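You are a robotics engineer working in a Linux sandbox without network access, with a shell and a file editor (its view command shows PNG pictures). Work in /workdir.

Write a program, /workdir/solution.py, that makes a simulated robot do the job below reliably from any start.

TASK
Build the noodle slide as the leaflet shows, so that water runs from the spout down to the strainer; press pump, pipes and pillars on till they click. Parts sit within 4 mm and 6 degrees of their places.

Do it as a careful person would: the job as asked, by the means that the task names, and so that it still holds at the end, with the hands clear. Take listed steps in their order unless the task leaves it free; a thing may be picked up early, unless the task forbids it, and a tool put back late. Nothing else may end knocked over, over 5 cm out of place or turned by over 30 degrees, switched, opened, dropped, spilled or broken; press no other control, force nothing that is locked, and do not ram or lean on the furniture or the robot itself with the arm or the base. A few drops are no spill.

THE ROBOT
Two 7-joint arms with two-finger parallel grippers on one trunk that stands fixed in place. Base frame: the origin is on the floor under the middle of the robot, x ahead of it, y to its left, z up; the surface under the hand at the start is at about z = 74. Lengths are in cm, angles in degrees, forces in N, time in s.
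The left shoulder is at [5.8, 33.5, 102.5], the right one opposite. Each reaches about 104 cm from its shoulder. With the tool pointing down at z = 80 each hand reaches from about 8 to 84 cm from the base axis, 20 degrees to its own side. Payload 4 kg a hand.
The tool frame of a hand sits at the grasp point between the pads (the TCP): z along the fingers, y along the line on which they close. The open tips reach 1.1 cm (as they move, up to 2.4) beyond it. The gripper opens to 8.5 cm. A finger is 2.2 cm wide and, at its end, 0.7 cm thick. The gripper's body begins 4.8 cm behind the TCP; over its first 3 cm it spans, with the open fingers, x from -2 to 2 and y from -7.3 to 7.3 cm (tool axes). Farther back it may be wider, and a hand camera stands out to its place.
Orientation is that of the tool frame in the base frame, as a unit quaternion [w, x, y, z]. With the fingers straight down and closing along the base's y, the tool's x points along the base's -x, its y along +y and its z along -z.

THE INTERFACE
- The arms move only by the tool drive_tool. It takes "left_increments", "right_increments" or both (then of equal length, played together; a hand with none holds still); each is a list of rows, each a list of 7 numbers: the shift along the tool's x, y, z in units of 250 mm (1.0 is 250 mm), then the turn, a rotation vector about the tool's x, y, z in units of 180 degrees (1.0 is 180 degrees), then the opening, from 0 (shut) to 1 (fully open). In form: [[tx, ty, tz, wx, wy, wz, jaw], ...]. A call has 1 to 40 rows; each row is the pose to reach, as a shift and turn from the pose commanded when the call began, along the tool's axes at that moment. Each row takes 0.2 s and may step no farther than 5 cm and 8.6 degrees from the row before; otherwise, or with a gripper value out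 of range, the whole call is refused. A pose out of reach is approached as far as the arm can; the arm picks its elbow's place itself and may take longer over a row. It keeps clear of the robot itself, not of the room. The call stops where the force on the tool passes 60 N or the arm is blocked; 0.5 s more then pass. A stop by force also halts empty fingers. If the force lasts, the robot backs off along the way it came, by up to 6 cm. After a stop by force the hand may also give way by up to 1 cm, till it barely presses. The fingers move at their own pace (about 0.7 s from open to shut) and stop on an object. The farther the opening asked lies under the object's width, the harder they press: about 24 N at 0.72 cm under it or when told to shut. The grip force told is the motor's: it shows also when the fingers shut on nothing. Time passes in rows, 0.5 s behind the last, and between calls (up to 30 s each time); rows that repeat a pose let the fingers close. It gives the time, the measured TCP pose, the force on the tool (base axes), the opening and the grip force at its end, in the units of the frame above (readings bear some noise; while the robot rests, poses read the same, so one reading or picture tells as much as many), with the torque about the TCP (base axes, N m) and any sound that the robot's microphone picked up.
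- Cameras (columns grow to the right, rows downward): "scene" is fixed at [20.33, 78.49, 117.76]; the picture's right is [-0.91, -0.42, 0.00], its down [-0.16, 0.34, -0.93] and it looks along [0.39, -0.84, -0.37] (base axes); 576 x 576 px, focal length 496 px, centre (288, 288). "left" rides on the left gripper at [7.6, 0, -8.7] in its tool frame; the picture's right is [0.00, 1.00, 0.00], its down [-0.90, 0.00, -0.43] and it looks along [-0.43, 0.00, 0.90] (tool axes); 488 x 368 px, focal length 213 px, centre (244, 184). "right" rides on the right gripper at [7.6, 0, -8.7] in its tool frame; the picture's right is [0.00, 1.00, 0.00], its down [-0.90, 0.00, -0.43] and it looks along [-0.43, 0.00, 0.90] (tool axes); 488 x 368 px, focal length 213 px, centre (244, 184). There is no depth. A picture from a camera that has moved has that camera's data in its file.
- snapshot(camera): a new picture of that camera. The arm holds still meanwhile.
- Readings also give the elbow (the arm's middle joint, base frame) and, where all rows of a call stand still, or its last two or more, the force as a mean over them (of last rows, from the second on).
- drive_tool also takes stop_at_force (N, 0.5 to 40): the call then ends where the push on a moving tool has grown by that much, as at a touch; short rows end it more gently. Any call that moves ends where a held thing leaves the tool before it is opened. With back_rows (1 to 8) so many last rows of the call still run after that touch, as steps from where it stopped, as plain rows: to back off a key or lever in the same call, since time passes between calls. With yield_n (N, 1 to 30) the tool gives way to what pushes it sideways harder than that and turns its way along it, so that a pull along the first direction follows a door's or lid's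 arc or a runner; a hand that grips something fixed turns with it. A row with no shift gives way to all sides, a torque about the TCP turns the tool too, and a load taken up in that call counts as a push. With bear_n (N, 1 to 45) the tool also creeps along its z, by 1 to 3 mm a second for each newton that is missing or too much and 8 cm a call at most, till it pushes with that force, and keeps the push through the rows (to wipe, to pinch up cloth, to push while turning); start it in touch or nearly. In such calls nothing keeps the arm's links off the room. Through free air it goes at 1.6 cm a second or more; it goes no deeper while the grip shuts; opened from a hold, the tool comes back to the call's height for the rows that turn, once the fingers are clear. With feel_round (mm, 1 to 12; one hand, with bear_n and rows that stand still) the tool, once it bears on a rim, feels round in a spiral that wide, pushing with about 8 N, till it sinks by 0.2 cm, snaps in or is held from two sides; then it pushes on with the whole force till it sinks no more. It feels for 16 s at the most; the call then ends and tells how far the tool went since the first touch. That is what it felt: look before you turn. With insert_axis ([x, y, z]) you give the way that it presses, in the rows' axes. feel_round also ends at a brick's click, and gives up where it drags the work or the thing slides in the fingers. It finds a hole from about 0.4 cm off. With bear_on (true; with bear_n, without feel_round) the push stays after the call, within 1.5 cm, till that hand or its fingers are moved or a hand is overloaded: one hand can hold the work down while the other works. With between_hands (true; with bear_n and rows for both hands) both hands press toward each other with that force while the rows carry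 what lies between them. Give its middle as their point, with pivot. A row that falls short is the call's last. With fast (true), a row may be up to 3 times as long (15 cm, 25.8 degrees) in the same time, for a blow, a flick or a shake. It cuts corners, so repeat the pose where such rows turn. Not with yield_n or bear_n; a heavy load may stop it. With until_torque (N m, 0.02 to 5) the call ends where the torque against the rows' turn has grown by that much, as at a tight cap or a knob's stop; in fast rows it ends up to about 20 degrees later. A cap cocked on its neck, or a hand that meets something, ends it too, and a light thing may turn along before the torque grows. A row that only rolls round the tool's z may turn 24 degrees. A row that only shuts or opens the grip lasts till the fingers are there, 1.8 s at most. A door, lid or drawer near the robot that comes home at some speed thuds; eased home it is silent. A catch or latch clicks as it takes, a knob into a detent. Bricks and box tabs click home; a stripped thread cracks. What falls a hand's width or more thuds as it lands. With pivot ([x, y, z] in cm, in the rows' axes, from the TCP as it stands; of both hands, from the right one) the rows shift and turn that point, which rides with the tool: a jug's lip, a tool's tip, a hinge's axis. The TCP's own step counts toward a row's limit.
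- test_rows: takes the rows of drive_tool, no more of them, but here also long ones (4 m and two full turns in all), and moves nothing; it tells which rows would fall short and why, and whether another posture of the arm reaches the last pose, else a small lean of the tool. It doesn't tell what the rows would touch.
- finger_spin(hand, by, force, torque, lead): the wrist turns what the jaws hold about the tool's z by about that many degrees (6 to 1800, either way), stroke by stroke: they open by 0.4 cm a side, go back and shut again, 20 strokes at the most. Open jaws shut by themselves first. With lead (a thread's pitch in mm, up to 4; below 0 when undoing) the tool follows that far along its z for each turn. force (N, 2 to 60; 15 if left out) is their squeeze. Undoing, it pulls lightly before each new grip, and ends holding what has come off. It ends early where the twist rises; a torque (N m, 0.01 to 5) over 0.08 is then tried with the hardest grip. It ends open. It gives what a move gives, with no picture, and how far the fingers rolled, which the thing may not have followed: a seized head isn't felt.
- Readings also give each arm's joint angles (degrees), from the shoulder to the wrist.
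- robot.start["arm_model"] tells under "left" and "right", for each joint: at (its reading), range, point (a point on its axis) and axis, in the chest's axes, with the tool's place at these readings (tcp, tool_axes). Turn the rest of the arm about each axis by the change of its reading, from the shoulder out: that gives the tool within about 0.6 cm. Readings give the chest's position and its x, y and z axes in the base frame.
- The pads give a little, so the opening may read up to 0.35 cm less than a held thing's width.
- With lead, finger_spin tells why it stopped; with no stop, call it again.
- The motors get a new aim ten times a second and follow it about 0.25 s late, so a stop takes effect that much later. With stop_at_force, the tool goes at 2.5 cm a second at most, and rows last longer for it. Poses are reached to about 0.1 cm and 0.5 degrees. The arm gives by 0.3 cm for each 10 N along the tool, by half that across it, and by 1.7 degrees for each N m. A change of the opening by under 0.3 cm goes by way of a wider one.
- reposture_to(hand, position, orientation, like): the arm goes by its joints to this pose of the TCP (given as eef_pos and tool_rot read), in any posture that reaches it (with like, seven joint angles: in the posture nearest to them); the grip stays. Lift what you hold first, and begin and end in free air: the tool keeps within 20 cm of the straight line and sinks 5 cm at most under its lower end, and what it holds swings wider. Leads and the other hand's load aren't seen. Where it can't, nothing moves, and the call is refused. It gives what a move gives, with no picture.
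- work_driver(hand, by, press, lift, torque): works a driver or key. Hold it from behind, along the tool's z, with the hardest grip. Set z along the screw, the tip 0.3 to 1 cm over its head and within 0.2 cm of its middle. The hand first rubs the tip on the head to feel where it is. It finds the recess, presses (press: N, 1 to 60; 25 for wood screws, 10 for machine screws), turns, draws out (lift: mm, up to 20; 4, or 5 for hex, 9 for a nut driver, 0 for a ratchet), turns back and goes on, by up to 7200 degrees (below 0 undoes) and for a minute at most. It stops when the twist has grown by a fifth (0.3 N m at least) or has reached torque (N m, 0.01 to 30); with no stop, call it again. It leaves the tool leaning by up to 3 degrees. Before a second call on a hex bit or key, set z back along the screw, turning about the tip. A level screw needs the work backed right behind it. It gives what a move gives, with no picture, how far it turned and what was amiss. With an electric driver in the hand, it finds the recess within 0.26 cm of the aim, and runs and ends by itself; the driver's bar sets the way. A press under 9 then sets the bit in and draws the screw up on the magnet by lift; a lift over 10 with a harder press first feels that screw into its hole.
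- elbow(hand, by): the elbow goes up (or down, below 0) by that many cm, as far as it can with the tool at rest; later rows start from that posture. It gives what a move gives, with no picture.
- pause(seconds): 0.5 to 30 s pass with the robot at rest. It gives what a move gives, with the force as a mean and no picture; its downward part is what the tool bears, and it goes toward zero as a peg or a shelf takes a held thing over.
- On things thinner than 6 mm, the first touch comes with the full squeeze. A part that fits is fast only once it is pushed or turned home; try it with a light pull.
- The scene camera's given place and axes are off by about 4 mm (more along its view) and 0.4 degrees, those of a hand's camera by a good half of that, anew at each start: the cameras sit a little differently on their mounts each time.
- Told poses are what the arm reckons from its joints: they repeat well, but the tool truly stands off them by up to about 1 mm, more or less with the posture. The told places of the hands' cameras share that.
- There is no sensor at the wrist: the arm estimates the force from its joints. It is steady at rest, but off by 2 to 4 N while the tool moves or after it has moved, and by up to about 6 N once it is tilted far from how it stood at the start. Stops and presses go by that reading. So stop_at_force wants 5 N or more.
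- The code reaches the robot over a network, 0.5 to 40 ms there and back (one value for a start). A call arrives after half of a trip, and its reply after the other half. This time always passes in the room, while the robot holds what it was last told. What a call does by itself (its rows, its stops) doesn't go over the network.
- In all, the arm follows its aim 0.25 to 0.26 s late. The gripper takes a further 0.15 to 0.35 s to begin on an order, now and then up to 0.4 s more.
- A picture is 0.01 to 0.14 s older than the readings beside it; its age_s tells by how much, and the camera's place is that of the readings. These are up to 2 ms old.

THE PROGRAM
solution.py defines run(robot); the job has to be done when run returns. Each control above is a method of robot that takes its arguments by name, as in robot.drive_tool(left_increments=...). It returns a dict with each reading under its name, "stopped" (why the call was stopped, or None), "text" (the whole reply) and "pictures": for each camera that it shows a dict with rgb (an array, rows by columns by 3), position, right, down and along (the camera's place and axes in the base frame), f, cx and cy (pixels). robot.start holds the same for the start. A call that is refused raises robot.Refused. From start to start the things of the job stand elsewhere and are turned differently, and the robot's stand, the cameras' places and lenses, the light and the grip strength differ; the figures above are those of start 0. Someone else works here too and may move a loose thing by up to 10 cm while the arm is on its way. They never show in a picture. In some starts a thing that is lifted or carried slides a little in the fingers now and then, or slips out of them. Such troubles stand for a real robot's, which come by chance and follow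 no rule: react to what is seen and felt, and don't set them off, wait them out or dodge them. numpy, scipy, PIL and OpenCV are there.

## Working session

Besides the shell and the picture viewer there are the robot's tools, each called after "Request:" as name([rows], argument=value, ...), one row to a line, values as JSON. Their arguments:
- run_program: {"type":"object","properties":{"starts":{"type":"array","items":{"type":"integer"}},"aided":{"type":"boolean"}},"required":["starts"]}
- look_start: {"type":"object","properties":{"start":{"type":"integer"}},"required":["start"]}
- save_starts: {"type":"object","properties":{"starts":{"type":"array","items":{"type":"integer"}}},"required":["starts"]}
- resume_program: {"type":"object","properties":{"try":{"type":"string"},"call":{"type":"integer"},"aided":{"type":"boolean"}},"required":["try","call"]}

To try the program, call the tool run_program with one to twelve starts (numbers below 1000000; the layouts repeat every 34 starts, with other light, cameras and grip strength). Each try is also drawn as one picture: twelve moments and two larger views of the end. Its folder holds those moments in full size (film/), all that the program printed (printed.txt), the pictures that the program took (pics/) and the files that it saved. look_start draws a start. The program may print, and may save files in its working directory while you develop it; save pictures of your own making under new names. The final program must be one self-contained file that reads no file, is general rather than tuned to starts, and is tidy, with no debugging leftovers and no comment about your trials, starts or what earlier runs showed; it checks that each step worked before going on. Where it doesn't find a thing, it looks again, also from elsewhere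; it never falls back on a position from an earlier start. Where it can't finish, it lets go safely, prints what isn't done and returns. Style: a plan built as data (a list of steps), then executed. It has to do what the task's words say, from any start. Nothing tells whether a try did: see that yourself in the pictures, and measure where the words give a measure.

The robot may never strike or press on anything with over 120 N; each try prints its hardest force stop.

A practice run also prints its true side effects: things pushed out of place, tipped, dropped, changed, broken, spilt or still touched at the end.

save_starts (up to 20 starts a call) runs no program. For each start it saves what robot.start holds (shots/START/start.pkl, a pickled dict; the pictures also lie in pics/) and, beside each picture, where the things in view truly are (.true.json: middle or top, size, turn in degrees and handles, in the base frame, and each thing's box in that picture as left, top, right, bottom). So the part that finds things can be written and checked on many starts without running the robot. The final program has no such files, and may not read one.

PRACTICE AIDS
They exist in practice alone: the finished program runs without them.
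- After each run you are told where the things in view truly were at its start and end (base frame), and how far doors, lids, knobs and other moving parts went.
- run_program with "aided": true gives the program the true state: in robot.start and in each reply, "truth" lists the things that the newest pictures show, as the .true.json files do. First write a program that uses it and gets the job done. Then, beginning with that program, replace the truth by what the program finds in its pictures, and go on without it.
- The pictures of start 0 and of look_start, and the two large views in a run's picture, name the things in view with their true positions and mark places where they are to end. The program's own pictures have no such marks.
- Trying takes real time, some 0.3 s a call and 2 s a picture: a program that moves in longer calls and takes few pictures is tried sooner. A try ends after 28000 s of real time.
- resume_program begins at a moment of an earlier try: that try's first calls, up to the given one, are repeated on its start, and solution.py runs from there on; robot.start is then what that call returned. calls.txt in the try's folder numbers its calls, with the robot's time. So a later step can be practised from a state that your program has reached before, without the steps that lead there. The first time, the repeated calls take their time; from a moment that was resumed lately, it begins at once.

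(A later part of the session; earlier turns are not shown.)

Request:
run_program(starts=[3,9,11,14,12,13,16,17,18,19,34,35], aided=true)

```text
start 3: the program crashed; ended at 597 s after 416 calls; force stops 0; side effects: none; picture: runs/016_start3/film.png
truly, at the start (base frame, cm): green chute middle [40.5, 28.6, 76.4], turned -86.0 degrees; green chute middle [47.7, 41.3, 76.4], turned -93.0 degrees; green chute middle [54.6, 29.0, 76.4], turned -92.0 degrees; green chute middle [73.6, 33.3, 76.4], turned 18.0 degrees; blue filter sleeve middle [33.2, -15.5, 75.4], turned -73.0 degrees; water spout middle [34.1, 20.6, 75.6], turned 88.0 degrees; noodle strainer middle [48.5, -20.4, 76.0], turned -77.0 degrees; red relish pot middle [41.3, -30.7, 76.0], turned -98.0 degrees; red relish pot middle [39.7, -39.8, 76.0], turned -133.0 degrees; red pillar middle [68.1, -24.4, 82.4], turned -140.0 degrees; yellow pillar middle [61.2, -33.1, 80.4], turned -55.0 degrees; blue pillar middle [69.5, -12.9, 78.4], turned 23.0 degrees; white pillar middle [68.4, -30.2, 76.4], turned 86.0 degrees; little white pump middle [49.8, -32.7, 76.4], turned -174.0 degrees; long green pipe middle [54.9, -35.6, 79.9], turned -90.0 degrees; short brown pipe middle [59.9, -26.1, 78.3], turned 60.0 degrees
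truly, at the end (base frame, cm): green chute middle [40.5, 28.6, 76.4], turned -86.0 degrees; green chute middle [47.7, 41.3, 76.4], turned -93.0 degrees; green chute middle [54.6, 29.0, 76.4], turned -92.0 degrees; green chute middle [73.6, 33.3, 76.4], turned 18.0 degrees; blue filter sleeve middle [47.0, 6.4, 76.0], turned 13.0 degrees; water spout middle [34.1, 20.6, 75.6], turned 88.0 degrees; noodle strainer middle [42.4, 11.5, 76.6], turned -73.0 degrees; red relish pot middle [49.4, -0.7, 76.6], turned -41.0 degrees; red relish pot middle [55.0, 1.6, 76.6], turned -89.0 degrees; red pillar middle [60.3, -19.6, 75.3], turned -123.0 degrees; yellow pillar middle [49.9, -6.5, 81.0], turned -90.0 degrees; blue pillar middle [60.0, 0.4, 79.0], turned -1.0 degrees; white pillar middle [53.1, 10.5, 77.0], turned 179.0 degrees; little white pump middle [47.0, 6.5, 77.0], turned -130.0 degrees; long green pipe middle [47.0, 6.5, 83.9], turned -36.0 degrees; short brown pipe middle [59.9, -26.1, 78.3], turned 60.0 degrees
press the white pillar onto the white peg: the right hand stopped: stopped in row 1 (right hand): the held thing left the tool; the commanded pose is now the measured one
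press the yellow pillar onto the yellow peg: the right hand stopped: stopped in row 1 (right hand): the held thing left the tool; the commanded pose is now the measured one
press the red pillar onto the red peg: the red pillar isn't to be seen
press the red pillar onto the red peg: the red pillar isn't to be seen
press the red pillar onto the red peg: the red pillar isn't to be seen
press the red pillar onto the red peg: the red pillar isn't to be seen
press the red pillar onto the red peg: the red pillar isn't to be seen
press the red pillar onto the red peg: the right hand fell short of its aim
press the red pillar onto the red peg: the red pillar isn't to be seen
press the red pillar onto the red peg: the red pillar isn't to be seen
not done: press the red pillar onto the red peg
Traceback (most recent call last):
  File "solution.py", line 1369, in run
    try: _run(REC)
         ~~~~^^^^^
  File "solution.py", line 1306, in run
    builder.basin_views(((40, 25, 40), (-60, 25, 40)))
    ~~~~~~~~~~~~~~~~~~~^^^^^^^^^^^^^^^^^^^^^^^^^^^^^^^
  File "solution.py", line 1124, in basin_views
    self.travel(arm, pose, FULLY_OPEN)
    ~~~~~~~~~~~^^^^^^^^^^^^^^^^^^^^^^^
  File "solution.py", line 1088, in travel
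    arm.move(across)
    ~~~~~~~~^^^^^^^^
  File "solution.py", line 735, in move
    raise Setback(f"the {self.name} hand fell short of its aim")
<run_path>.Setback: the left hand fell short of its aim

start 9: the program crashed; ended at 574 s after 396 calls; force stops 0; side effects: none; picture: runs/016_start9/film.png
truly, at the start (base frame, cm): green chute middle [43.7, 35.1, 76.4], turned 77.0 degrees; green chute middle [53.0, 35.5, 76.4], turned 93.0 degrees; green chute middle [61.5, 38.0, 76.4], turned -86.0 degrees; green chute middle [81.8, 40.2, 76.4], turned -10.0 degrees; blue filter sleeve middle [41.8, -40.0, 75.4], turned -136.0 degrees; water spout middle [36.8, 10.5, 75.6], turned 98.0 degrees; noodle strainer middle [51.5, -19.1, 76.0], turned -4.0 degrees; red relish pot middle [36.5, -4.7, 76.0], turned -17.0 degrees; red relish pot middle [62.1, -14.0, 76.0], turned -106.0 degrees; red pillar middle [75.0, -25.2, 82.4], turned 92.0 degrees; yellow pillar middle [52.0, -27.8, 80.4], turned -26.0 degrees; blue pillar middle [72.2, -15.5, 78.4], turned -26.0 degrees; white pillar middle [79.5, -17.3, 76.4], turned 61.0 degrees; little white pump middle [41.9, -30.8, 76.4], turned -104.0 degrees; long green pipe middle [60.9, -21.5, 79.9], turned -123.0 degrees; short brown pipe middle [62.5, -31.5, 78.3], turned 124.0 degrees
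truly, at the end (base frame, cm): green chute middle [54.7, -1.5, 88.4], turned 0.0 degrees; green chute middle [64.9, 5.3, 84.4], turned 90.0 degrees; green chute middle [58.1, 15.5, 80.4], turned -180.0 degrees; green chute middle [47.9, 8.7, 92.4], turned -90.0 degrees; blue filter sleeve middle [52.0, 11.5, 76.0], turned -146.0 degrees; water spout middle [49.8, 10.6, 97.2], turned -157.0 degrees; noodle strainer middle [47.3, 16.5, 76.6], turned -3.0 degrees; red relish pot middle [54.3, 4.5, 76.6], turned 4.0 degrees; red relish pot middle [59.9, 6.6, 76.6], turned -101.0 degrees; red pillar middle [47.9, 8.6, 83.0], turned 89.0 degrees; yellow pillar middle [54.8, -1.5, 81.0], turned -1.0 degrees; blue pillar middle [64.9, 5.4, 79.0], turned 0.0 degrees; white pillar middle [58.0, 15.5, 77.0], turned -90.0 degrees; little white pump middle [51.9, 11.5, 77.0], turned -104.0 degrees; long green pipe middle [51.9, 11.5, 83.9], turned -92.0 degrees; short brown pipe middle [51.9, 11.5, 92.7], turned 123.0 degrees
of empty slice.
  maps = [contrast_maps(picture, mesh, poses[:, :3, 3].mean(0), others) for picture in pictures]
  ret = um.true_divide(
Traceback (most recent call last):
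  File "solution.py", line 1369, in run
    try: _run(REC)
         ~~~~^^^^^
  File "solution.py", line 1302, in run
    if not builder.carry_out(step):
           ~~~~~~~~~~~~~~~~~^^^^^^
  File "solution.py", line 1288, in carry_out
    self.attempt(step, troubles // 2)
    ~~~~~~~~~~~~^^^^^^^^^^^^^^^^^^^^^
  File "solution.py", line 1349, in g
    try: r = f(*a, **k)
             ~^^^^^^^^^
  File "solution.py", line 1260, in attempt
    self.pick(transfer)
    ~~~~~~~~~^^^^^^^^^^
  File "solution.py", line 1349, in g
    try: r = f(*a, **k)
             ~^^^^^^^^^
  File "solution.py", line 1163, in pick
    self.confirm(part, picture, 1.0)
    ~~~~~~~~~~~~^^^^^^^^^^^^^^^^^^^^
  File "solution.py", line 1139, in confirm
    self.scene.relocate(part, picture)
    ~~~~~~~~~~~~~~~~~~~^^^^^^^^^^^^^^^
  File "solution.py", line 1349, in g
    try: r = f(*a, **k)
             ~^^^^^^^^^
  File "solution.py", line 887, in relocate
    other = self.search(part, [picture], places[np.linalg.norm(places - part.pose[:3, 3], axis=1) < 13])
  File "solution.py", line 866, in search
    spins, proposals(kind.mesh, pictures, poses, lambda pose, x: slid(pose, x * (1, 1, 12)), others, 4))])
           ~~~~~~~~~^^^^^^^^^^^^^^^^^^^^^^^^^^^^^^^^^^^^^^^^^^^^^^^^^^^^^^^^^^^^^^^^^^^^^^^^^^^^^^^^^^^
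  File "solution.py", line 581, in proposals
    maps = [contrast_maps(picture, mesh, poses[:, :3, 3].mean(0), others) for picture in pictures]
            ~~~~~~~~~~~~~^^^^^^^^^^^^^^^^^^^^^^^^^^^^^^^^^^^^^^^^^^^^^^^^
  File "solution.py", line 569, in contrast_maps
    blur = 1 + 2 * int(2.2 * np.median(mesh.high - mesh.low) * picture.focal
                   ~~~^^^^^^^^^^^^^^^^^^^^^^^^^^^^^^^^^^^^^^^^^^^^^^^^^^^^^^
ValueError: cannot convert float NaN to integer

start 11: the program crashed; ended at 718 s after 474 calls; force stops 0; side effects: none; picture: runs/016_start11/film.png
truly, at the start (base frame, cm): green chute middle [40.4, 33.8, 76.4], turned -83.0 degrees; green chute middle [49.6, 39.0, 76.4], turned 88.0 degrees; green chute middle [56.2, 35.2, 76.4], turned -91.0 degrees; green chute middle [65.7, 35.1, 76.4], turned 103.0 degrees; blue filter sleeve middle [33.1, -24.3, 75.4], turned -17.0 degrees; water spout middle [31.9, 40.4, 75.6], turned 74.0 degrees; noodle strainer middle [65.4, -24.4, 76.0], turned -165.0 degrees; red relish pot middle [38.0, -39.7, 76.0], turned -111.0 degrees; red relish pot middle [62.9, -34.8, 76.0], turned 129.0 degrees; red pillar middle [46.4, -14.5, 82.4], turned 27.0 degrees; yellow pillar middle [70.1, 4.7, 80.4], turned -30.0 degrees; blue pillar middle [54.0, -34.4, 78.4], turned -171.0 degrees; white pillar middle [39.8, -26.8, 76.4], turned -166.0 degrees; little white pump middle [49.9, -22.3, 76.4], turned 99.0 degrees; long green pipe middle [55.7, -20.4, 79.9], turned -102.0 degrees; short brown pipe middle [53.0, -41.2, 78.3], turned -58.0 degrees
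truly, at the end (base frame, cm): green chute middle [43.0, 8.7, 92.4], turned -90.0 degrees; green chute middle [49.8, -1.5, 88.4], turned 0.0 degrees; green chute middle [60.0, 5.3, 84.4], turned 90.0 degrees; green chute middle [53.2, 15.4, 80.4], turned -180.0 degrees; blue filter sleeve middle [47.0, 11.4, 76.0], turned 25.0 degrees; water spout middle [45.3, 13.1, 97.2], turned 136.0 degrees; noodle strainer middle [42.3, 16.5, 76.6], turned -35.0 degrees; red relish pot middle [54.9, 6.5, 76.6], turned -75.0 degrees; red relish pot middle [49.2, 4.4, 76.6], turned -168.0 degrees; red pillar middle [43.0, 8.6, 83.0], turned 90.0 degrees; yellow pillar middle [49.9, -1.5, 81.0], turned -1.0 degrees; blue pillar middle [60.0, 5.4, 79.0], turned -90.0 degrees; white pillar middle [53.1, 15.5, 77.0], turned -90.0 degrees; little white pump middle [47.0, 11.5, 77.0], turned 29.0 degrees; long green pipe middle [47.0, 11.5, 83.9], turned -73.0 degrees; short brown pipe middle [47.0, 11.5, 92.7], turned -49.0 degrees
set a chute on the red pillar: the chute isn't to be seen
set the spout on the brown pipe, over the top chute: the left hand fell short of its aim
set the spout on the brown pipe, over the top chute: the left hand fell short of its aim
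set the spout on the brown pipe, over the top chute: the left hand fell short of its aim
set the spout on the brown pipe, over the top chute: the right hand fell short of its aim
set the spout on the brown pipe, over the top chute: the right hand fell short of its aim
Traceback (most recent call last):
  File "solution.py", line 1369, in run
    try: _run(REC)
         ~~~~^^^^^
  File "solution.py", line 1306, in run
    builder.basin_views(((40, 25, 40), (-60, 25, 40)))
    ~~~~~~~~~~~~~~~~~~~^^^^^^^^^^^^^^^^^^^^^^^^^^^^^^^
  File "solution.py", line 1124, in basin_views
    self.travel(arm, pose, FULLY_OPEN)
    ~~~~~~~~~~~^^^^^^^^^^^^^^^^^^^^^^^
  File "solution.py", line 1088, in travel
    arm.move(across)
    ~~~~~~~~^^^^^^^^
  File "solution.py", line 735, in move
    raise Setback(f"the {self.name} hand fell short of its aim")
<run_path>.Setback: the right hand fell short of its aim

start 14: the program crashed; ended at 615 s after 411 calls; force stops 0; side effects: none; picture: runs/016_start14/film.png
truly, at the start (base frame, cm): green chute middle [44.5, 24.6, 76.4], turned -69.0 degrees; green chute middle [53.6, 20.4, 76.4], turned 90.0 degrees; green chute middle [60.3, 23.9, 76.4], turned 90.0 degrees; green chute middle [73.8, 28.7, 76.4], turned -142.0 degrees; blue filter sleeve middle [36.8, -12.1, 75.4], turned -115.0 degrees; water spout middle [69.9, 13.8, 75.6], turned 30.0 degrees; noodle strainer middle [52.1, -28.9, 76.0], turned -88.0 degrees; red relish pot middle [48.4, -40.7, 76.0], turned 155.0 degrees; red relish pot middle [61.3, -27.9, 76.0], turned 137.0 degrees; red pillar middle [74.3, -23.9, 82.4], turned -32.0 degrees; yellow pillar middle [43.2, -32.1, 80.4], turned 155.0 degrees; blue pillar middle [68.8, -32.2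, 78.4], turned 100.0 degrees; white pillar middle [74.1, -52.5, 76.4], turned -175.0 degrees; little white pump middle [37.3, -39.9, 76.4], turned 107.0 degrees; long green pipe middle [57.5, -38.7, 79.9], turned -79.0 degrees; short brown pipe middle [63.1, -46.1, 78.3], turned -155.0 degrees
truly, at the end (base frame, cm): green chute middle [65.0, -9.7, 84.4], turned 90.0 degrees; green chute middle [54.8, -16.5, 88.4], turned 0.0 degrees; green chute middle [48.0, -6.3, 92.4], turned -90.0 degrees; green chute middle [58.2, 0.5, 80.4], turned -180.0 degrees; blue filter sleeve middle [52.1, -3.5, 76.0], turned -78.0 degrees; water spout middle [49.7, -3.2, 97.2], turned 172.0 degrees; noodle strainer middle [47.4, 1.5, 76.6], turned 171.0 degrees; red relish pot middle [54.3, -10.6, 76.6], turned -126.0 degrees; red relish pot middle [60.0, -8.4, 76.6], turned -139.0 degrees; red pillar middle [48.0, -6.4, 83.0], turned -2.0 degrees; yellow pillar middle [54.9, -16.5, 81.0], turned 180.0 degrees; blue pillar middle [65.0, -9.6, 79.0], turned 90.0 degrees; white pillar middle [58.1, 0.5, 77.0], turned 179.0 degrees; little white pump middle [52.0, -3.5, 77.0], turned 91.0 degrees; long green pipe middle [52.0, -3.5, 83.9], turned -40.0 degrees; short brown pipe middle [52.0, -3.5, 92.7], turned -139.0 degrees
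of empty slice.
  maps = [contrast_maps(picture, mesh, poses[:, :3, 3].mean(0), others) for picture in pictures]
  ret = um.true_divide(
Traceback (most recent call last):
  File "solution.py", line 1369, in run
    try: _run(REC)
         ~~~~^^^^^
  File "solution.py", line 1302, in run
    if not builder.carry_out(step):
           ~~~~~~~~~~~~~~~~~^^^^^^
  File "solution.py", line 1288, in carry_out
    self.attempt(step, troubles // 2)
    ~~~~~~~~~~~~^^^^^^^^^^^^^^^^^^^^^
  File "solution.py", line 1349, in g
    try: r = f(*a, **k)
             ~^^^^^^^^^
  File "solution.py", line 1260, in attempt
    self.pick(transfer)
    ~~~~~~~~~^^^^^^^^^^
  File "solution.py", line 1349, in g
    try: r = f(*a, **k)
             ~^^^^^^^^^
  File "solution.py", line 1163, in pick
    self.confirm(part, picture, 1.0)
    ~~~~~~~~~~~~^^^^^^^^^^^^^^^^^^^^
  File "solution.py", line 1139, in confirm
    self.scene.relocate(part, picture)
    ~~~~~~~~~~~~~~~~~~~^^^^^^^^^^^^^^^
  File "solution.py", line 1349, in g
    try: r = f(*a, **k)
             ~^^^^^^^^^
  File "solution.py", line 887, in relocate
    other = self.search(part, [picture], places[np.linalg.norm(places - part.pose[:3, 3], axis=1) < 13])
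  File "solution.py", line 866, in search
    spins, proposals(kind.mesh, pictures, poses, lambda pose, x: slid(pose, x * (1, 1, 12)), others, 4))])
           ~~~~~~~~~^^^^^^^^^^^^^^^^^^^^^^^^^^^^^^^^^^^^^^^^^^^^^^^^^^^^^^^^^^^^^^^^^^^^^^^^^^^^^^^^^^^
  File "solution.py", line 581, in proposals
    maps = [contrast_maps(picture, mesh, poses[:, :3, 3].mean(0), others) for picture in pictures]
            ~~~~~~~~~~~~~^^^^^^^^^^^^^^^^^^^^^^^^^^^^^^^^^^^^^^^^^^^^^^^^
  File "solution.py", line 569, in contrast_maps
    blur = 1 + 2 * int(2.2 * np.median(mesh.high - mesh.low) * picture.focal
                   ~~~^^^^^^^^^^^^^^^^^^^^^^^^^^^^^^^^^^^^^^^^^^^^^^^^^^^^^^
ValueError: cannot convert float NaN to integer

start 12: the program ran to its end; ended at 579 s after 392 calls; force stops 0; side effects: none; picture: runs/016_start12/film.png
truly, at the start (base frame, cm): green chute middle [34.1, 30.8, 76.4], turned 100.0 degrees; green chute middle [46.3, 18.6, 76.4], turned 90.0 degrees; green chute middle [58.0, 24.4, 76.4], turned -57.0 degrees; green chute middle [75.3, 23.0, 76.4], turned 137.0 degrees; blue filter sleeve middle [38.1, -55.0, 75.4], turned -65.0 degrees; water spout middle [36.5, 15.3, 75.6], turned -126.0 degrees; noodle strainer middle [52.5, -32.6, 76.0], turned -121.0 degrees; red relish pot middle [70.3, -47.1, 76.0], turned 108.0 degrees; red relish pot middle [32.5, -17.7, 76.0], turned 173.0 degrees; red pillar middle [40.4, -46.2, 82.4], turned 115.0 degrees; yellow pillar middle [63.1, -33.4, 80.4], turned -163.0 degrees; blue pillar middle [80.8, -40.5, 78.4], turned 154.0 degrees; white pillar middle [67.3, -39.7, 76.4], turned -173.0 degrees; little white pump middle [33.7, -31.5, 76.4], turned -93.0 degrees; long green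 pipe middle [55.4, -47.0, 79.9], turned -53.0 degrees; short brown pipe middle [68.3, -27.6, 78.3], turned 16.0 degrees
truly, at the end (base frame, cm): green chute middle [42.9, -6.3, 92.4], turned -90.0 degrees; green chute middle [53.1, 0.5, 80.4], turned -180.0 degrees; green chute middle [49.7, -16.5, 88.4], turned 1.0 degrees; green chute middle [60.0, -9.7, 84.4], turned 90.0 degrees; blue filter sleeve middle [47.0, -3.6, 76.0], turned -48.0 degrees; water spout middle [45.3, -1.8, 97.2], turned 134.0 degrees; noodle strainer middle [42.3, 1.5, 76.6], turned 172.0 degrees; red relish pot middle [49.3, -10.6, 76.6], turned -176.0 degrees; red relish pot middle [54.9, -8.3, 76.6], turned -113.0 degrees; red pillar middle [42.9, -6.4, 83.0], turned -180.0 degrees; yellow pillar middle [49.8, -16.5, 81.0], turned -180.0 degrees; blue pillar middle [59.9, -9.6, 79.0], turned 90.0 degrees; white pillar middle [53.0, 0.5, 77.0], turned 180.0 degrees; little white pump middle [46.9, -3.5, 77.0], turned -115.0 degrees; long green pipe middle [46.9, -3.5, 83.9], turned -1.0 degrees; short brown pipe middle [46.9, -3.5, 92.7], turned 11.0 degrees
set a red pot into the far ring: the red pot isn't where it was

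start 13: the program ran to its end; ended at 598 s after 396 calls; force stops 0; side effects: none; picture: runs/016_start13/film.png
truly, at the start (base frame, cm): green chute middle [41.0, 37.5, 76.4], turned -93.0 degrees; green chute middle [49.5, 38.9, 76.4], turned 96.0 degrees; green chute middle [59.1, 34.1, 76.4], turned -87.0 degrees; green chute middle [71.0, 40.0, 76.4], turned -72.0 degrees; blue filter sleeve middle [32.0, -4.2, 75.4], turned -59.0 degrees; water spout middle [29.7, 27.7, 75.6], turned -107.0 degrees; noodle strainer middle [75.6, -31.6, 76.0], turned -111.0 degrees; red relish pot middle [66.6, -22.1, 76.0], turned 87.0 degrees; red relish pot middle [32.2, -15.1, 76.0], turned 131.0 degrees; red pillar middle [51.4, -14.1, 82.4], turned -59.0 degrees; yellow pillar middle [70.5, -8.8, 80.4], turned 121.0 degrees; blue pillar middle [48.7, -28.0, 78.4], turned -126.0 degrees; white pillar middle [37.7, -42.3, 76.4], turned -8.0 degrees; little white pump middle [40.6, -14.4, 76.4], turned -51.0 degrees; long green pipe middle [55.2, -32.5, 79.9], turned -59.0 degrees; short brown pipe middle [57.2, -38.8, 78.3], turned 4.0 degrees
truly, at the end (base frame, cm): green chute middle [42.9, 8.0, 92.4], turned -90.0 degrees; green chute middle [53.1, 14.8, 80.4], turned -180.0 degrees; green chute middle [59.9, 4.7, 84.4], turned 90.0 degrees; green chute middle [49.7, -2.2, 88.4], turned -1.0 degrees; blue filter sleeve middle [46.9, 10.9, 76.0], turned -7.0 degrees; water spout middle [45.2, 12.5, 97.2], turned 136.0 degrees; noodle strainer middle [42.2, 15.8, 76.6], turned 18.0 degrees; red relish pot middle [49.2, 3.7, 76.6], turned 141.0 degrees; red relish pot middle [54.8, 5.9, 76.6], turned -169.0 degrees; red pillar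 middle [42.9, 7.9, 83.0], turned 0.0 degrees; yellow pillar middle [49.8, -2.2, 81.0], turned 90.0 degrees; blue pillar middle [59.9, 4.7, 79.0], turned -90.0 degrees; white pillar middle [53.0, 14.8, 77.0], turned 0.0 degrees; little white pump middle [46.9, 10.8, 77.0], turned -12.0 degrees; long green pipe middle [46.9, 10.8, 83.9], turned -13.0 degrees; short brown pipe middle [46.9, 10.8, 92.7], turned 12.0 degrees
slip the blue sleeve over the pump: the blue sleeve isn't where it was

start 16: the program ran to its end; ended at 577 s after 394 calls; force stops 0; side effects: none; picture: runs/016_start16/film.png
truly, at the start (base frame, cm): green chute middle [50.8, 25.3, 76.4], turned -80.0 degrees; green chute middle [58.6, 24.8, 76.4], turned 90.0 degrees; green chute middle [66.1, 28.2, 76.4], turned -90.0 degrees; green chute middle [79.5, 35.7, 76.4], turned 23.0 degrees; blue filter sleeve middle [85.2, -39.9, 75.4], turned -36.0 degrees; water spout middle [42.0, 21.6, 75.6], turned 100.0 degrees; noodle strainer middle [50.1, -27.8, 76.0], turned -70.0 degrees; red relish pot middle [64.9, -31.2, 76.0], turned -4.0 degrees; red relish pot middle [43.3, -39.8, 76.0], turned -125.0 degrees; red pillar middle [42.7, -47.2, 82.4], turned -72.0 degrees; yellow pillar middle [78.0, -23.3, 80.4], turned -84.0 degrees; blue pillar middle [50.6, -39.3, 78.4], turned -66.0 degrees; white pillar middle [43.0, 7.8, 76.4], turned 14.0 degrees; little white pump middle [42.0, -14.1, 76.4], turned -9.0 degrees; long green pipe middle [67.7, -42.3, 79.9], turned -79.0 degrees; short brown pipe middle [58.3, -40.4, 78.3], turned 167.0 degrees
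truly, at the end (base frame, cm): green chute middle [63.2, 5.4, 80.4], turned 180.0 degrees; green chute middle [70.0, -4.8, 84.4], turned 90.0 degrees; green chute middle [53.0, -1.4, 92.4], turned -90.0 degrees; green chute middle [59.8, -11.6, 88.4], turned 0.0 degrees; blue filter sleeve middle [57.0, 1.4, 76.0], turned -26.0 degrees; water spout middle [55.2, 3.1, 97.2], turned 136.0 degrees; noodle strainer middle [52.3, 6.5, 76.6], turned -125.0 degrees; red relish pot middle [59.3, -5.7, 76.6], turned 53.0 degrees; red relish pot middle [64.9, -3.5, 76.6], turned -149.0 degrees; red pillar middle [52.9, -1.5, 83.0], turned -90.0 degrees; yellow pillar middle [59.8, -11.6, 81.0], turned -90.0 degrees; blue pillar middle [69.9, -4.7, 79.0], turned -90.0 degrees; white pillar middle [63.1, 5.4, 77.0], turned 0.0 degrees; little white pump middle [57.0, 1.4, 77.0], turned 13.0 degrees; long green pipe middle [57.0, 1.4, 83.9], turned -44.0 degrees; short brown pipe middle [57.0, 1.4, 92.7], turned 172.0 degrees
press the pump onto the round peg: the pump isn't where it was

start 17: the program ran to its end; ended at 597 s after 388 calls; force stops 0; side effects: none; picture: runs/016_start17/film.png
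truly, at the start (base frame, cm): green chute middle [45.6, 39.5, 76.4], turned -93.0 degrees; green chute middle [53.6, 34.5, 76.4], turned 87.0 degrees; green chute middle [67.0, 36.0, 76.4], turned -86.0 degrees; green chute middle [77.9, 41.2, 76.4], turned -104.0 degrees; blue filter sleeve middle [39.9, -15.1, 75.4], turned 82.0 degrees; water spout middle [36.7, 19.0, 75.6], turned 92.0 degrees; noodle strainer middle [51.2, -16.9, 76.0], turned 180.0 degrees; red relish pot middle [65.7, -21.5, 76.0], turned 150.0 degrees; red relish pot middle [51.4, -34.9, 76.0], turned -179.0 degrees; red pillar middle [64.7, -12.2, 82.4], turned -69.0 degrees; yellow pillar middle [79.0, -27.3, 80.4], turned -142.0 degrees; blue pillar middle [75.6, -14.0, 78.4], turned -43.0 degrees; white pillar middle [64.5, -38.6, 76.4], turned -155.0 degrees; little white pump middle [43.7, -26.7, 76.4], turned -15.0 degrees; long green pipe middle [58.1, -32.4, 79.9], turned -58.0 degrees; short brown pipe middle [67.4, -28.2, 78.3], turned -79.0 degrees
truly, at the end (base frame, cm): green chute middle [58.2, 15.5, 80.4], turned -180.0 degrees; green chute middle [54.8, -1.5, 88.4], turned 0.0 degrees; green chute middle [65.0, 5.3, 84.4], turned 90.0 degrees; green chute middle [48.0, 8.7, 92.4], turned -90.0 degrees; blue filter sleeve middle [52.0, 11.4, 76.0], turned 125.0 degrees; water spout middle [50.3, 13.1, 97.2], turned 137.0 degrees; noodle strainer middle [47.4, 16.5, 76.6], turned 115.0 degrees; red relish pot middle [60.0, 6.6, 76.6], turned -145.0 degrees; red relish pot middle [54.4, 4.4, 76.6], turned -96.0 degrees; red pillar middle [48.0, 8.6, 83.0], turned -90.0 degrees; yellow pillar middle [54.9, -1.5, 81.0], turned 179.0 degrees; blue pillar middle [65.0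, 5.4, 79.0], turned -90.0 degrees; white pillar middle [58.1, 15.5, 77.0], turned -180.0 degrees; little white pump middle [52.0, 11.5, 77.0], turned -44.0 degrees; long green pipe middle [52.0, 11.5, 83.9], turned -21.0 degrees; short brown pipe middle [52.0, 11.5, 92.7], turned -76.0 degrees
set the spout on the brown pipe, over the top chute: the spout isn't to be seen

start 18: the program ran to its end; ended at 686 s after 433 calls; force stops 0; side effects: none; picture: runs/016_start18/film.png
truly, at the start (base frame, cm): green chute middle [48.0, 13.7, 76.4], turned -86.0 degrees; green chute middle [57.7, 14.2, 76.4], turned 96.0 degrees; green chute middle [40.5, 17.4, 76.4], turned -88.0 degrees; green chute middle [75.2, 15.9, 76.4], turned 18.0 degrees; blue filter sleeve middle [43.9, -45.2, 75.4], turned -92.0 degrees; water spout middle [42.7, -8.1, 75.6], turned 103.0 degrees; noodle strainer middle [55.9, -42.2, 76.0], turned 39.0 degrees; red relish pot middle [71.4, -59.1, 76.0], turned 21.0 degrees; red relish pot middle [46.9, -53.0, 76.0], turned -133.0 degrees; red pillar middle [59.7, -54.9, 82.4], turned 76.0 degrees; yellow pillar middle [89.6, -38.0, 80.4], turned -29.0 degrees; blue pillar middle [77.9, -44.6, 78.4], turned 99.0 degrees; white pillar middle [67.2, -41.5, 76.4], turned 52.0 degrees; little white pump middle [45.1, -33.8, 76.4], turned -112.0 degrees; long green pipe middle [69.7, -51.1, 79.9], turned -80.0 degrees; short brown pipe middle [53.5, -60.9, 78.3], turned -151.0 degrees
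truly, at the end (base frame, cm): green chute middle [70.0, -14.6, 84.4], turned 90.0 degrees; green chute middle [63.2, -4.4, 80.4], turned 179.0 degrees; green chute middle [59.8, -21.4, 88.4], turned 0.0 degrees; green chute middle [53.0, -11.2, 92.4], turned -90.0 degrees; blue filter sleeve middle [57.0, -8.4, 76.0], turned -89.0 degrees; water spout middle [55.4, -6.7, 97.2], turned 135.0 degrees; noodle strainer middle [52.4, -3.3, 76.6], turned 7.0 degrees; red relish pot middle [65.0, -13.3, 76.6], turned 52.0 degrees; red relish pot middle [59.4, -15.5, 76.6], turned -44.0 degrees; red pillar middle [53.0, -11.3, 83.0], turned 88.0 degrees; yellow pillar middle [59.9, -21.4, 81.0], turned 90.0 degrees; blue pillar middle [70.0, -14.5, 79.0], turned 89.0 degrees; white pillar middle [63.1, -4.4, 77.0], turned 90.0 degrees; little white pump middle [57.0, -8.4, 77.0], turned -126.0 degrees; long green pipe middle [57.0, -8.4, 83.9], turned -41.0 degrees; short brown pipe middle [57.0, -8.4, 92.7], turned -125.0 degrees
press the yellow pillar onto the yellow peg: the yellow pillar doesn't go on
press the yellow pillar onto the yellow peg: the yellow pillar has shifted in the fingers

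start 19: the program ran to its end; ended at 568 s after 387 calls; force stops 0; side effects: none; picture: runs/016_start19/film.png
truly, at the start (base frame, cm): green chute middle [41.3, 24.3, 76.4], turned -97.0 degrees; green chute middle [48.6, 25.4, 76.4], turned 90.0 degrees; green chute middle [57.2, 27.2, 76.4], turned -94.0 degrees; green chute middle [74.4, 33.0, 76.4], turned 150.0 degrees; blue filter sleeve middle [32.8, -15.5, 75.4], turned -115.0 degrees; water spout middle [32.1, 23.7, 75.6], turned -71.0 degrees; noodle strainer middle [52.7, -28.1, 76.0], turned 79.0 degrees; red relish pot middle [34.3, -48.2, 76.0], turned -49.0 degrees; red relish pot middle [68.5, -44.3, 76.0], turned 12.0 degrees; red pillar middle [62.6, -28.1, 82.4], turned 161.0 degrees; yellow pillar middle [44.2, -43.0, 80.4], turned -19.0 degrees; blue pillar middle [50.5, -39.3, 78.4], turned 95.0 degrees; white pillar middle [40.7, -24.4, 76.4], turned 126.0 degrees; little white pump middle [32.8, -7.6, 76.4], turned -127.0 degrees; long green pipe middle [61.8, -35.1, 79.9], turned -96.0 degrees; short brown pipe middle [33.3, -31.8, 78.3], turned 134.0 degrees
truly, at the end (base frame, cm): green chute middle [49.8, -11.5, 88.4], turned 0.0 degrees; green chute middle [43.0, -1.3, 92.4], turned -90.0 degrees; green chute middle [53.2, 5.5, 80.4], turned -180.0 degrees; green chute middle [60.0, -4.7, 84.4], turned 90.0 degrees; blue filter sleeve middle [47.0, 1.5, 76.0], turned -107.0 degrees; water spout middle [45.4, 3.2, 97.2], turned 134.0 degrees; noodle strainer middle [42.3, 6.5, 76.6], turned -19.0 degrees; red relish pot middle [54.9, -3.3, 76.6], turned 8.0 degrees; red relish pot middle [49.4, -5.6, 76.6], turned 91.0 degrees; red pillar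 middle [43.0, -1.4, 83.0], turned -180.0 degrees; yellow pillar middle [49.9, -11.5, 81.0], turned -1.0 degrees; blue pillar middle [60.0, -4.6, 79.0], turned 89.0 degrees; white pillar middle [53.1, 5.5, 77.0], turned -180.0 degrees; little white pump middle [47.0, 1.5, 77.0], turned -118.0 degrees; long green pipe middle [47.0, 1.5, 83.9], turned -4.0 degrees; short brown pipe middle [47.0, 1.5, 92.7], turned 124.0 degrees
set a chute on the white pillar: the chute isn't where it was

start 34: the program ran to its end; ended at 561 s after 383 calls; force stops 0; side effects: none; picture: runs/016_start34/film.png
truly, at the start (base frame, cm): green chute middle [43.9, 25.0, 76.4], turned -95.0 degrees; green chute middle [51.9, 25.4, 76.4], turned 83.0 degrees; green chute middle [64.8, 28.3, 76.4], turned -90.0 degrees; green chute middle [77.9, 29.8, 76.4], turned 175.0 degrees; blue filter sleeve middle [45.6, -48.0, 75.4], turned 57.0 degrees; water spout middle [32.8, 11.6, 75.6], turned 100.0 degrees; noodle strainer middle [47.4, -27.0, 76.0], turned 156.0 degrees; red relish pot middle [76.4, -41.1, 76.0], turned 156.0 degrees; red relish pot middle [41.2, -40.0, 76.0], turned -26.0 degrees; red pillar middle [71.2, 16.9, 82.4], turned -177.0 degrees; yellow pillar middle [66.8, -32.4, 80.4], turned 148.0 degrees; blue pillar middle [74.8, -19.2, 78.4], turned 27.0 degrees; white pillar middle [73.0, -29.0, 76.4], turned 11.0 degrees; little white pump middle [37.9, -16.7, 76.4], turned 70.0 degrees; long green pipe middle [51.9, -35.3, 79.9], turned -97.0 degrees; short brown pipe middle [76.2, -6.8, 78.3], turned -81.0 degrees
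truly, at the end (base frame, cm): green chute middle [58.2, 5.4, 80.4], turned 180.0 degrees; green chute middle [47.9, -1.4, 92.4], turned -90.0 degrees; green chute middle [54.7, -11.6, 88.4], turned 0.0 degrees; green chute middle [64.9, -4.8, 84.4], turned 90.0 degrees; blue filter sleeve middle [52.0, 1.4, 76.0], turned 63.0 degrees; water spout middle [50.3, 3.1, 97.2], turned 135.0 degrees; noodle strainer middle [47.3, 6.4, 76.6], turned 121.0 degrees; red relish pot middle [59.9, -3.5, 76.6], turned -164.0 degrees; red relish pot middle [54.3, -5.7, 76.6], turned 37.0 degrees; red pillar middle [47.9, -1.5, 83.0], turned 180.0 degrees; yellow pillar middle [54.8, -11.6, 81.0], turned 180.0 degrees; blue pillar middle [64.9, -4.7, 79.0], turned 0.0 degrees; white pillar middle [58.0, 5.4, 77.0], turned 90.0 degrees; little white pump middle [51.9, 1.4, 77.0], turned 78.0 degrees; long green pipe middle [51.9, 1.4, 83.9], turned -70.0 degrees; short brown pipe middle [51.9, 1.4, 92.7], turned 75.0 degrees
set the strainer into the large ring: the strainer isn't to be seen

start 35: the program ran to its end; ended at 775 s after 511 calls; force stops 0; side effects: none; picture: runs/016_start35/film.png
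truly, at the start (base frame, cm): green chute middle [45.4, 21.8, 76.4], turned -93.0 degrees; green chute middle [54.5, 23.8, 76.4], turned 91.0 degrees; green chute middle [62.3, 19.3, 76.4], turned -96.0 degrees; green chute middle [75.7, 27.9, 76.4], turned -70.0 degrees; blue filter sleeve middle [36.9, -9.0, 75.4], turned 127.0 degrees; water spout middle [38.3, 16.4, 75.6], turned 89.0 degrees; noodle strainer middle [47.9, -30.7, 76.0], turned 113.0 degrees; red relish pot middle [39.7, -42.8, 76.0], turned 46.0 degrees; red relish pot middle [51.0, -57.2, 76.0], turned 80.0 degrees; red pillar middle [65.2, -28.1, 82.4], turned 50.0 degrees; yellow pillar middle [68.3, -47.4, 80.4], turned -90.0 degrees; blue pillar middle [47.3, -44.7, 78.4], turned -12.0 degrees; white pillar middle [72.5, -41.8, 76.4], turned -108.0 degrees; little white pump middle [36.2, -34.6, 76.4], turned 134.0 degrees; long green pipe middle [57.5, -42.9, 79.9], turned -58.0 degrees; short brown pipe middle [64.6, -53.5, 78.3], turned 122.0 degrees
truly, at the end (base frame, cm): green chute middle [57.9, -0.1, 80.4], turned 179.0 degrees; green chute middle [64.5, -10.4, 84.4], turned 89.0 degrees; green chute middle [47.6, -6.8, 92.4], turned -91.0 degrees; green chute middle [54.3, -17.1, 88.4], turned -1.0 degrees; blue filter sleeve middle [51.6, -4.0, 76.0], turned 153.0 degrees; water spout middle [50.0, -2.3, 97.2], turned 133.0 degrees; noodle strainer middle [47.0, 1.0, 76.6], turned 45.0 degrees; red relish pot middle [59.5, -9.1, 76.6], turned 89.0 degrees; red relish pot middle [53.9, -11.1, 76.6], turned 173.0 degrees; red pillar middle [47.6, -6.9, 83.0], turned 89.0 degrees; yellow pillar middle [54.4, -17.1, 81.0], turned -92.0 degrees; blue pillar middle [64.6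, -10.3, 79.0], turned -1.0 degrees; white pillar middle [57.8, -0.1, 77.0], turned 179.0 degrees; little white pump middle [51.6, -4.0, 77.0], turned 128.0 degrees; long green pipe middle [51.6, -4.0, 83.9], turned -28.0 degrees; short brown pipe middle [51.6, -4.0, 92.7], turned 144.0 degrees
set the strainer into the large ring: the strainer doesn't sit right
press the green pipe onto the pump: the right hand fell short of its aim
press the green pipe onto the pump: the right hand fell short of its aim
press the green pipe onto the pump: the right hand fell short of its aim
press the green pipe onto the pump: the right hand fell short of its aim
press the green pipe onto the pump: the right hand fell short of its aim
press the green pipe onto the pump: the right hand fell short of its aim
```

```bash
cd /workdir; python chk.py 016
```

```text
016_start11 OK worst 0.21cm 1.0deg basin yaw 0.0 feels 2 minq 0.19
     slide 257 [-0.36  0.   -0.16 -0.    0.6  -0.12] 0.47
     slide 297 [-0.01 -0.01 -0.24 -0.01  0.21 -0.16] 0.51
     slide 335 [-0.03 -0.04 -0.23  0.    0.25 -0.04] 0.48
     [304]    !! attempt the chute isn't to be seen
     [363]    !! attempt the left hand fell short of its aim
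     [384]    !! attempt the left hand fell short of its aim
     [405]    !! attempt the left hand fell short of its aim
     [420]    !! recover the right hand fell short of its aim
     [435]    !! recover the right hand fell short of its aim
016_start12 OK worst 0.14cm 1.0deg basin yaw 0.0 feels 0 minq 0.1
     slide 96 [-0.17  0.1  -0.33 -0.16  1.65 -0.03] 0.37
     slide 203 [ 0.    0.02  0.29  0.03 -0.54  0.05] 0.47
     slide 260 [-0.02 -0.02  1.24  0.05  0.96 -0.21] 0.61
     [111]    !! attempt the red pot isn't where it was
016_start13 OK worst 0.11cm 1.0deg basin yaw 0.0 feels 1 minq 0.23
     slide 125 [ 0.09 -0.08 -0.7   0.31 -1.72  0.03] 0.48
     slide 147 [-0.1   0.   -0.05  0.01  3.02 -0.03] 0.38
     slide 167 [-0.03 -0.   -0.36 -0.12 -0.07 -0.09] 0.42
     [71]    !! attempt the blue sleeve isn't where it was
016_start14 ['spout d0.03 y37 t0'] worst 0.11cm 2.0deg basin yaw 0.0 feels 0 minq 0.22
     [351]    !! attempt the spout isn't where it was
     [391]    !! attempt the spout doesn't sit right
     ValueError: cannot convert float NaN to integer
016_start16 OK worst 0.10cm 1.2deg basin yaw -0.2 feels 1 minq 0.22
     [52]    !! attempt the pump isn't where it was
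016_start17 OK worst 0.10cm 2.0deg basin yaw 0.0 feels 1 minq 0.27
     slide 216 [ 0.26 -0.01 -0.01 -0.03 -0.67  0.01] 0.55
     slide 316 [ 0.21 -0.02 -0.06 -0.    0.78 -0.21] 0.47
     [340]    !! attempt the spout isn't to be seen
016_start18 OK worst 0.10cm 2.0deg basin yaw 0.0 feels 6 minq 0.25
     slide 172 [ 0.24  0.    0.02  0.03 -0.82 -0.09] 0.45
     slide 211 [ 0.37  0.01 -0.01 -0.01  0.28 -0.03] 0.26
     slide 219 [-0.03  0.01 -0.01 -0.02  3.1  -0.01] 0.25
     slide 227 [ 0.33 -0.   -0.01  0.04  0.18  0.1 ] 0.22
     [215]     seat -> False gap 1.27 28s
     [223]     seat -> False gap 1.42 30s
     [231]     seat -> False gap 1.55 29s
     [231]    !! attempt the yellow pillar doesn't go on
     [239]    !! recover the yellow pillar has shifted in the fingers
016_start19 OK worst 0.12cm 1.0deg basin yaw 0.0 feels 0 minq 0.16
     slide 215 [ 0.01 -0.    0.37 -0.26 -0.    0.  ] 0.57
     slide 314 [-0.03 -0.04 -0.23  0.01  0.39 -0.21] 0.49
     [244]    !! attempt the chute isn't where it was
016_start3 ['red pillar d28.97 y33 t92', 'chute d18.92 y88 t0', 'chute d30.12 y178 t0', 'chute d37.71 y92 t0', 'chute d29.73 y4 t0', 'brown pipe d37.90 y0 t0', 'spout d27.81 y47 t0'] worst 0.15cm 1.0deg basin yaw 0.0 feels 0 minq 0.2
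     slide 209 [ 0.05  0.03  0.28  0.04 -0.45  0.1 ] 0.47
     slide 228 [-0.07  0.04  0.29  0.14  0.26  0.15] 0.49
     slide 278 [-0.03  0.01  0.74  0.24 -0.1   0.02] 0.57
     [164]     plan_detour -> (T(0.1 right red pillar <[ 68.32 -24.15  74.  ] yaw43.4 lean0.0> tilt0 o3.5 [ 0.  0. 13.] 180 180) <[ 46.26 -24.36  74.  ] yaw0.0 lean0.0>)  
     [176]       {} -> [68.21, -24.4, 99.07] F[-0.3, -1.5, 0.5] w0.0 stopped in row 1 (right hand): the held thing left the tool; the comma 
     [176]    !! set_down the right hand stopped: stopped in row 1 (right hand): the held thing left the tool; the commanded pose is now the measured one
     [176]    !! attempt the right hand stopped: stopped in row 1 (right hand): the held thing left the tool; the commanded pose is now the measured one
     [245]       {} -> [61.53, -32.85, 94.94] F[-0.4, 2.9, 0.7] w0.0 stopped in row 1 (right hand): the held thing left the tool; the comma 
     [245]    !! seat the right hand stopped: stopped in row 1 (right hand): the held thing left the tool; the commanded pose is now the measured one
     [245]    !! attempt the right hand stopped: stopped in row 1 (right hand): the held thing left the tool; the commanded pose is now the measured one
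     [283]    !! attempt the red pillar isn't to be seen
     [303]    !! attempt the red pillar isn't to be seen
     [321]    !! attempt the red pillar isn't to be seen
     [339]    !! attempt the red pillar isn't to be seen
     [357]    !! attempt the red pillar isn't to be seen
     [372]    !! recover the right hand fell short of its aim
     [390]    !! attempt the red pillar isn't to be seen
     [408]    !! attempt the red pillar isn't to be seen
016_start34 OK worst 0.14cm 0.0deg basin yaw 0.0 feels 1 minq 0.24
     [121]    !! attempt the strainer isn't to be seen
016_start35 OK worst 0.13cm 1.4deg basin yaw -0.6 feels 3 minq 0.25
     slide 117 [ 0.02 -0.03  0.01  0.12 -0.07  0.  ] 0.25
     slide 138 [-0.07  0.   -0.01  0.03 -0.43  0.02] 0.18
     slide 355 [-0.04  0.03  0.52  0.08  0.27  0.31] 0.59
     [143]    !! attempt the strainer doesn't sit right
     [201]    !! attempt the right hand fell short of its aim
     [203]    !! recover the right hand fell short of its aim
     [205]    !! recover the right hand fell short of its aim
     [226]    !! attempt the right hand fell short of its aim
     [264]    !! attempt the right hand fell short of its aim
     [266]    !! recover the right hand fell short of its aim
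016_start9 ['spout d0.05 y68 t0'] worst 0.10cm 1.0deg basin yaw 0.0 feels 0 minq 0.26
     [161]     plan_detour -> (T(6.0 right white pillar <[ 79.4  -17.21  74.  ] yaw-25.8 lean0.0> tilt12 o4.7 [0.  0.  2.9] 180 270) <[ 39.65 -19.03  74.  ] yaw0.0 lean0.0>)  
     [376]    !! attempt the spout doesn't sit right
     ValueError: cannot convert float NaN to integer
```

```bash
cd /workdir && ls && wc -l dev/*.py && cat mk.sh
```

```text
chk.py
dev
dv.py
ed.py
fake.py
lab_start.pkl
mk.sh
mont.py
mount0.pkl
pics
runs
shots
solution.py
start0
t1.py
t10.py
t11.py
t12.py
t13.py
t14.py
t15.py
t16.py
t17.py
t18.py
t19.py
t2.py
t20.py
t21.py
t3.py
t4.py
t5.py
t6.py
t7.py
t8.py
t9.py
util.py
v
   69 dev/base.py
   19 dev/e1.py
   54 dev/e2.py
   34 dev/e3.py
   42 dev/e4.py
   19 dev/e5.py
   13 dev/e6.py
  139 dev/p1_shapes.py
  149 dev/p2_kit.py
  162 dev/p3_old.py
  253 dev/p3_sight.py
   90 dev/p4_search.py
  123 dev/p5_arm.py
  152 dev/p6_scene.py
  157 dev/p7_plan.py
  245 dev/p8_build.py
   64 dev/rec.py
 1784 total
#!/bin/bash
cd /workdir; cat dev/p1_shapes.py dev/p2_kit.py dev/p3_sight.py dev/p4_search.py dev/p5_arm.py dev/p6_scene.py dev/p7_plan.py dev/p8_build.py > solution.py
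[ "$1" = final ] || cat dev/rec.py >> solution.py
python -c "import solution" && wc -l solution.py
```

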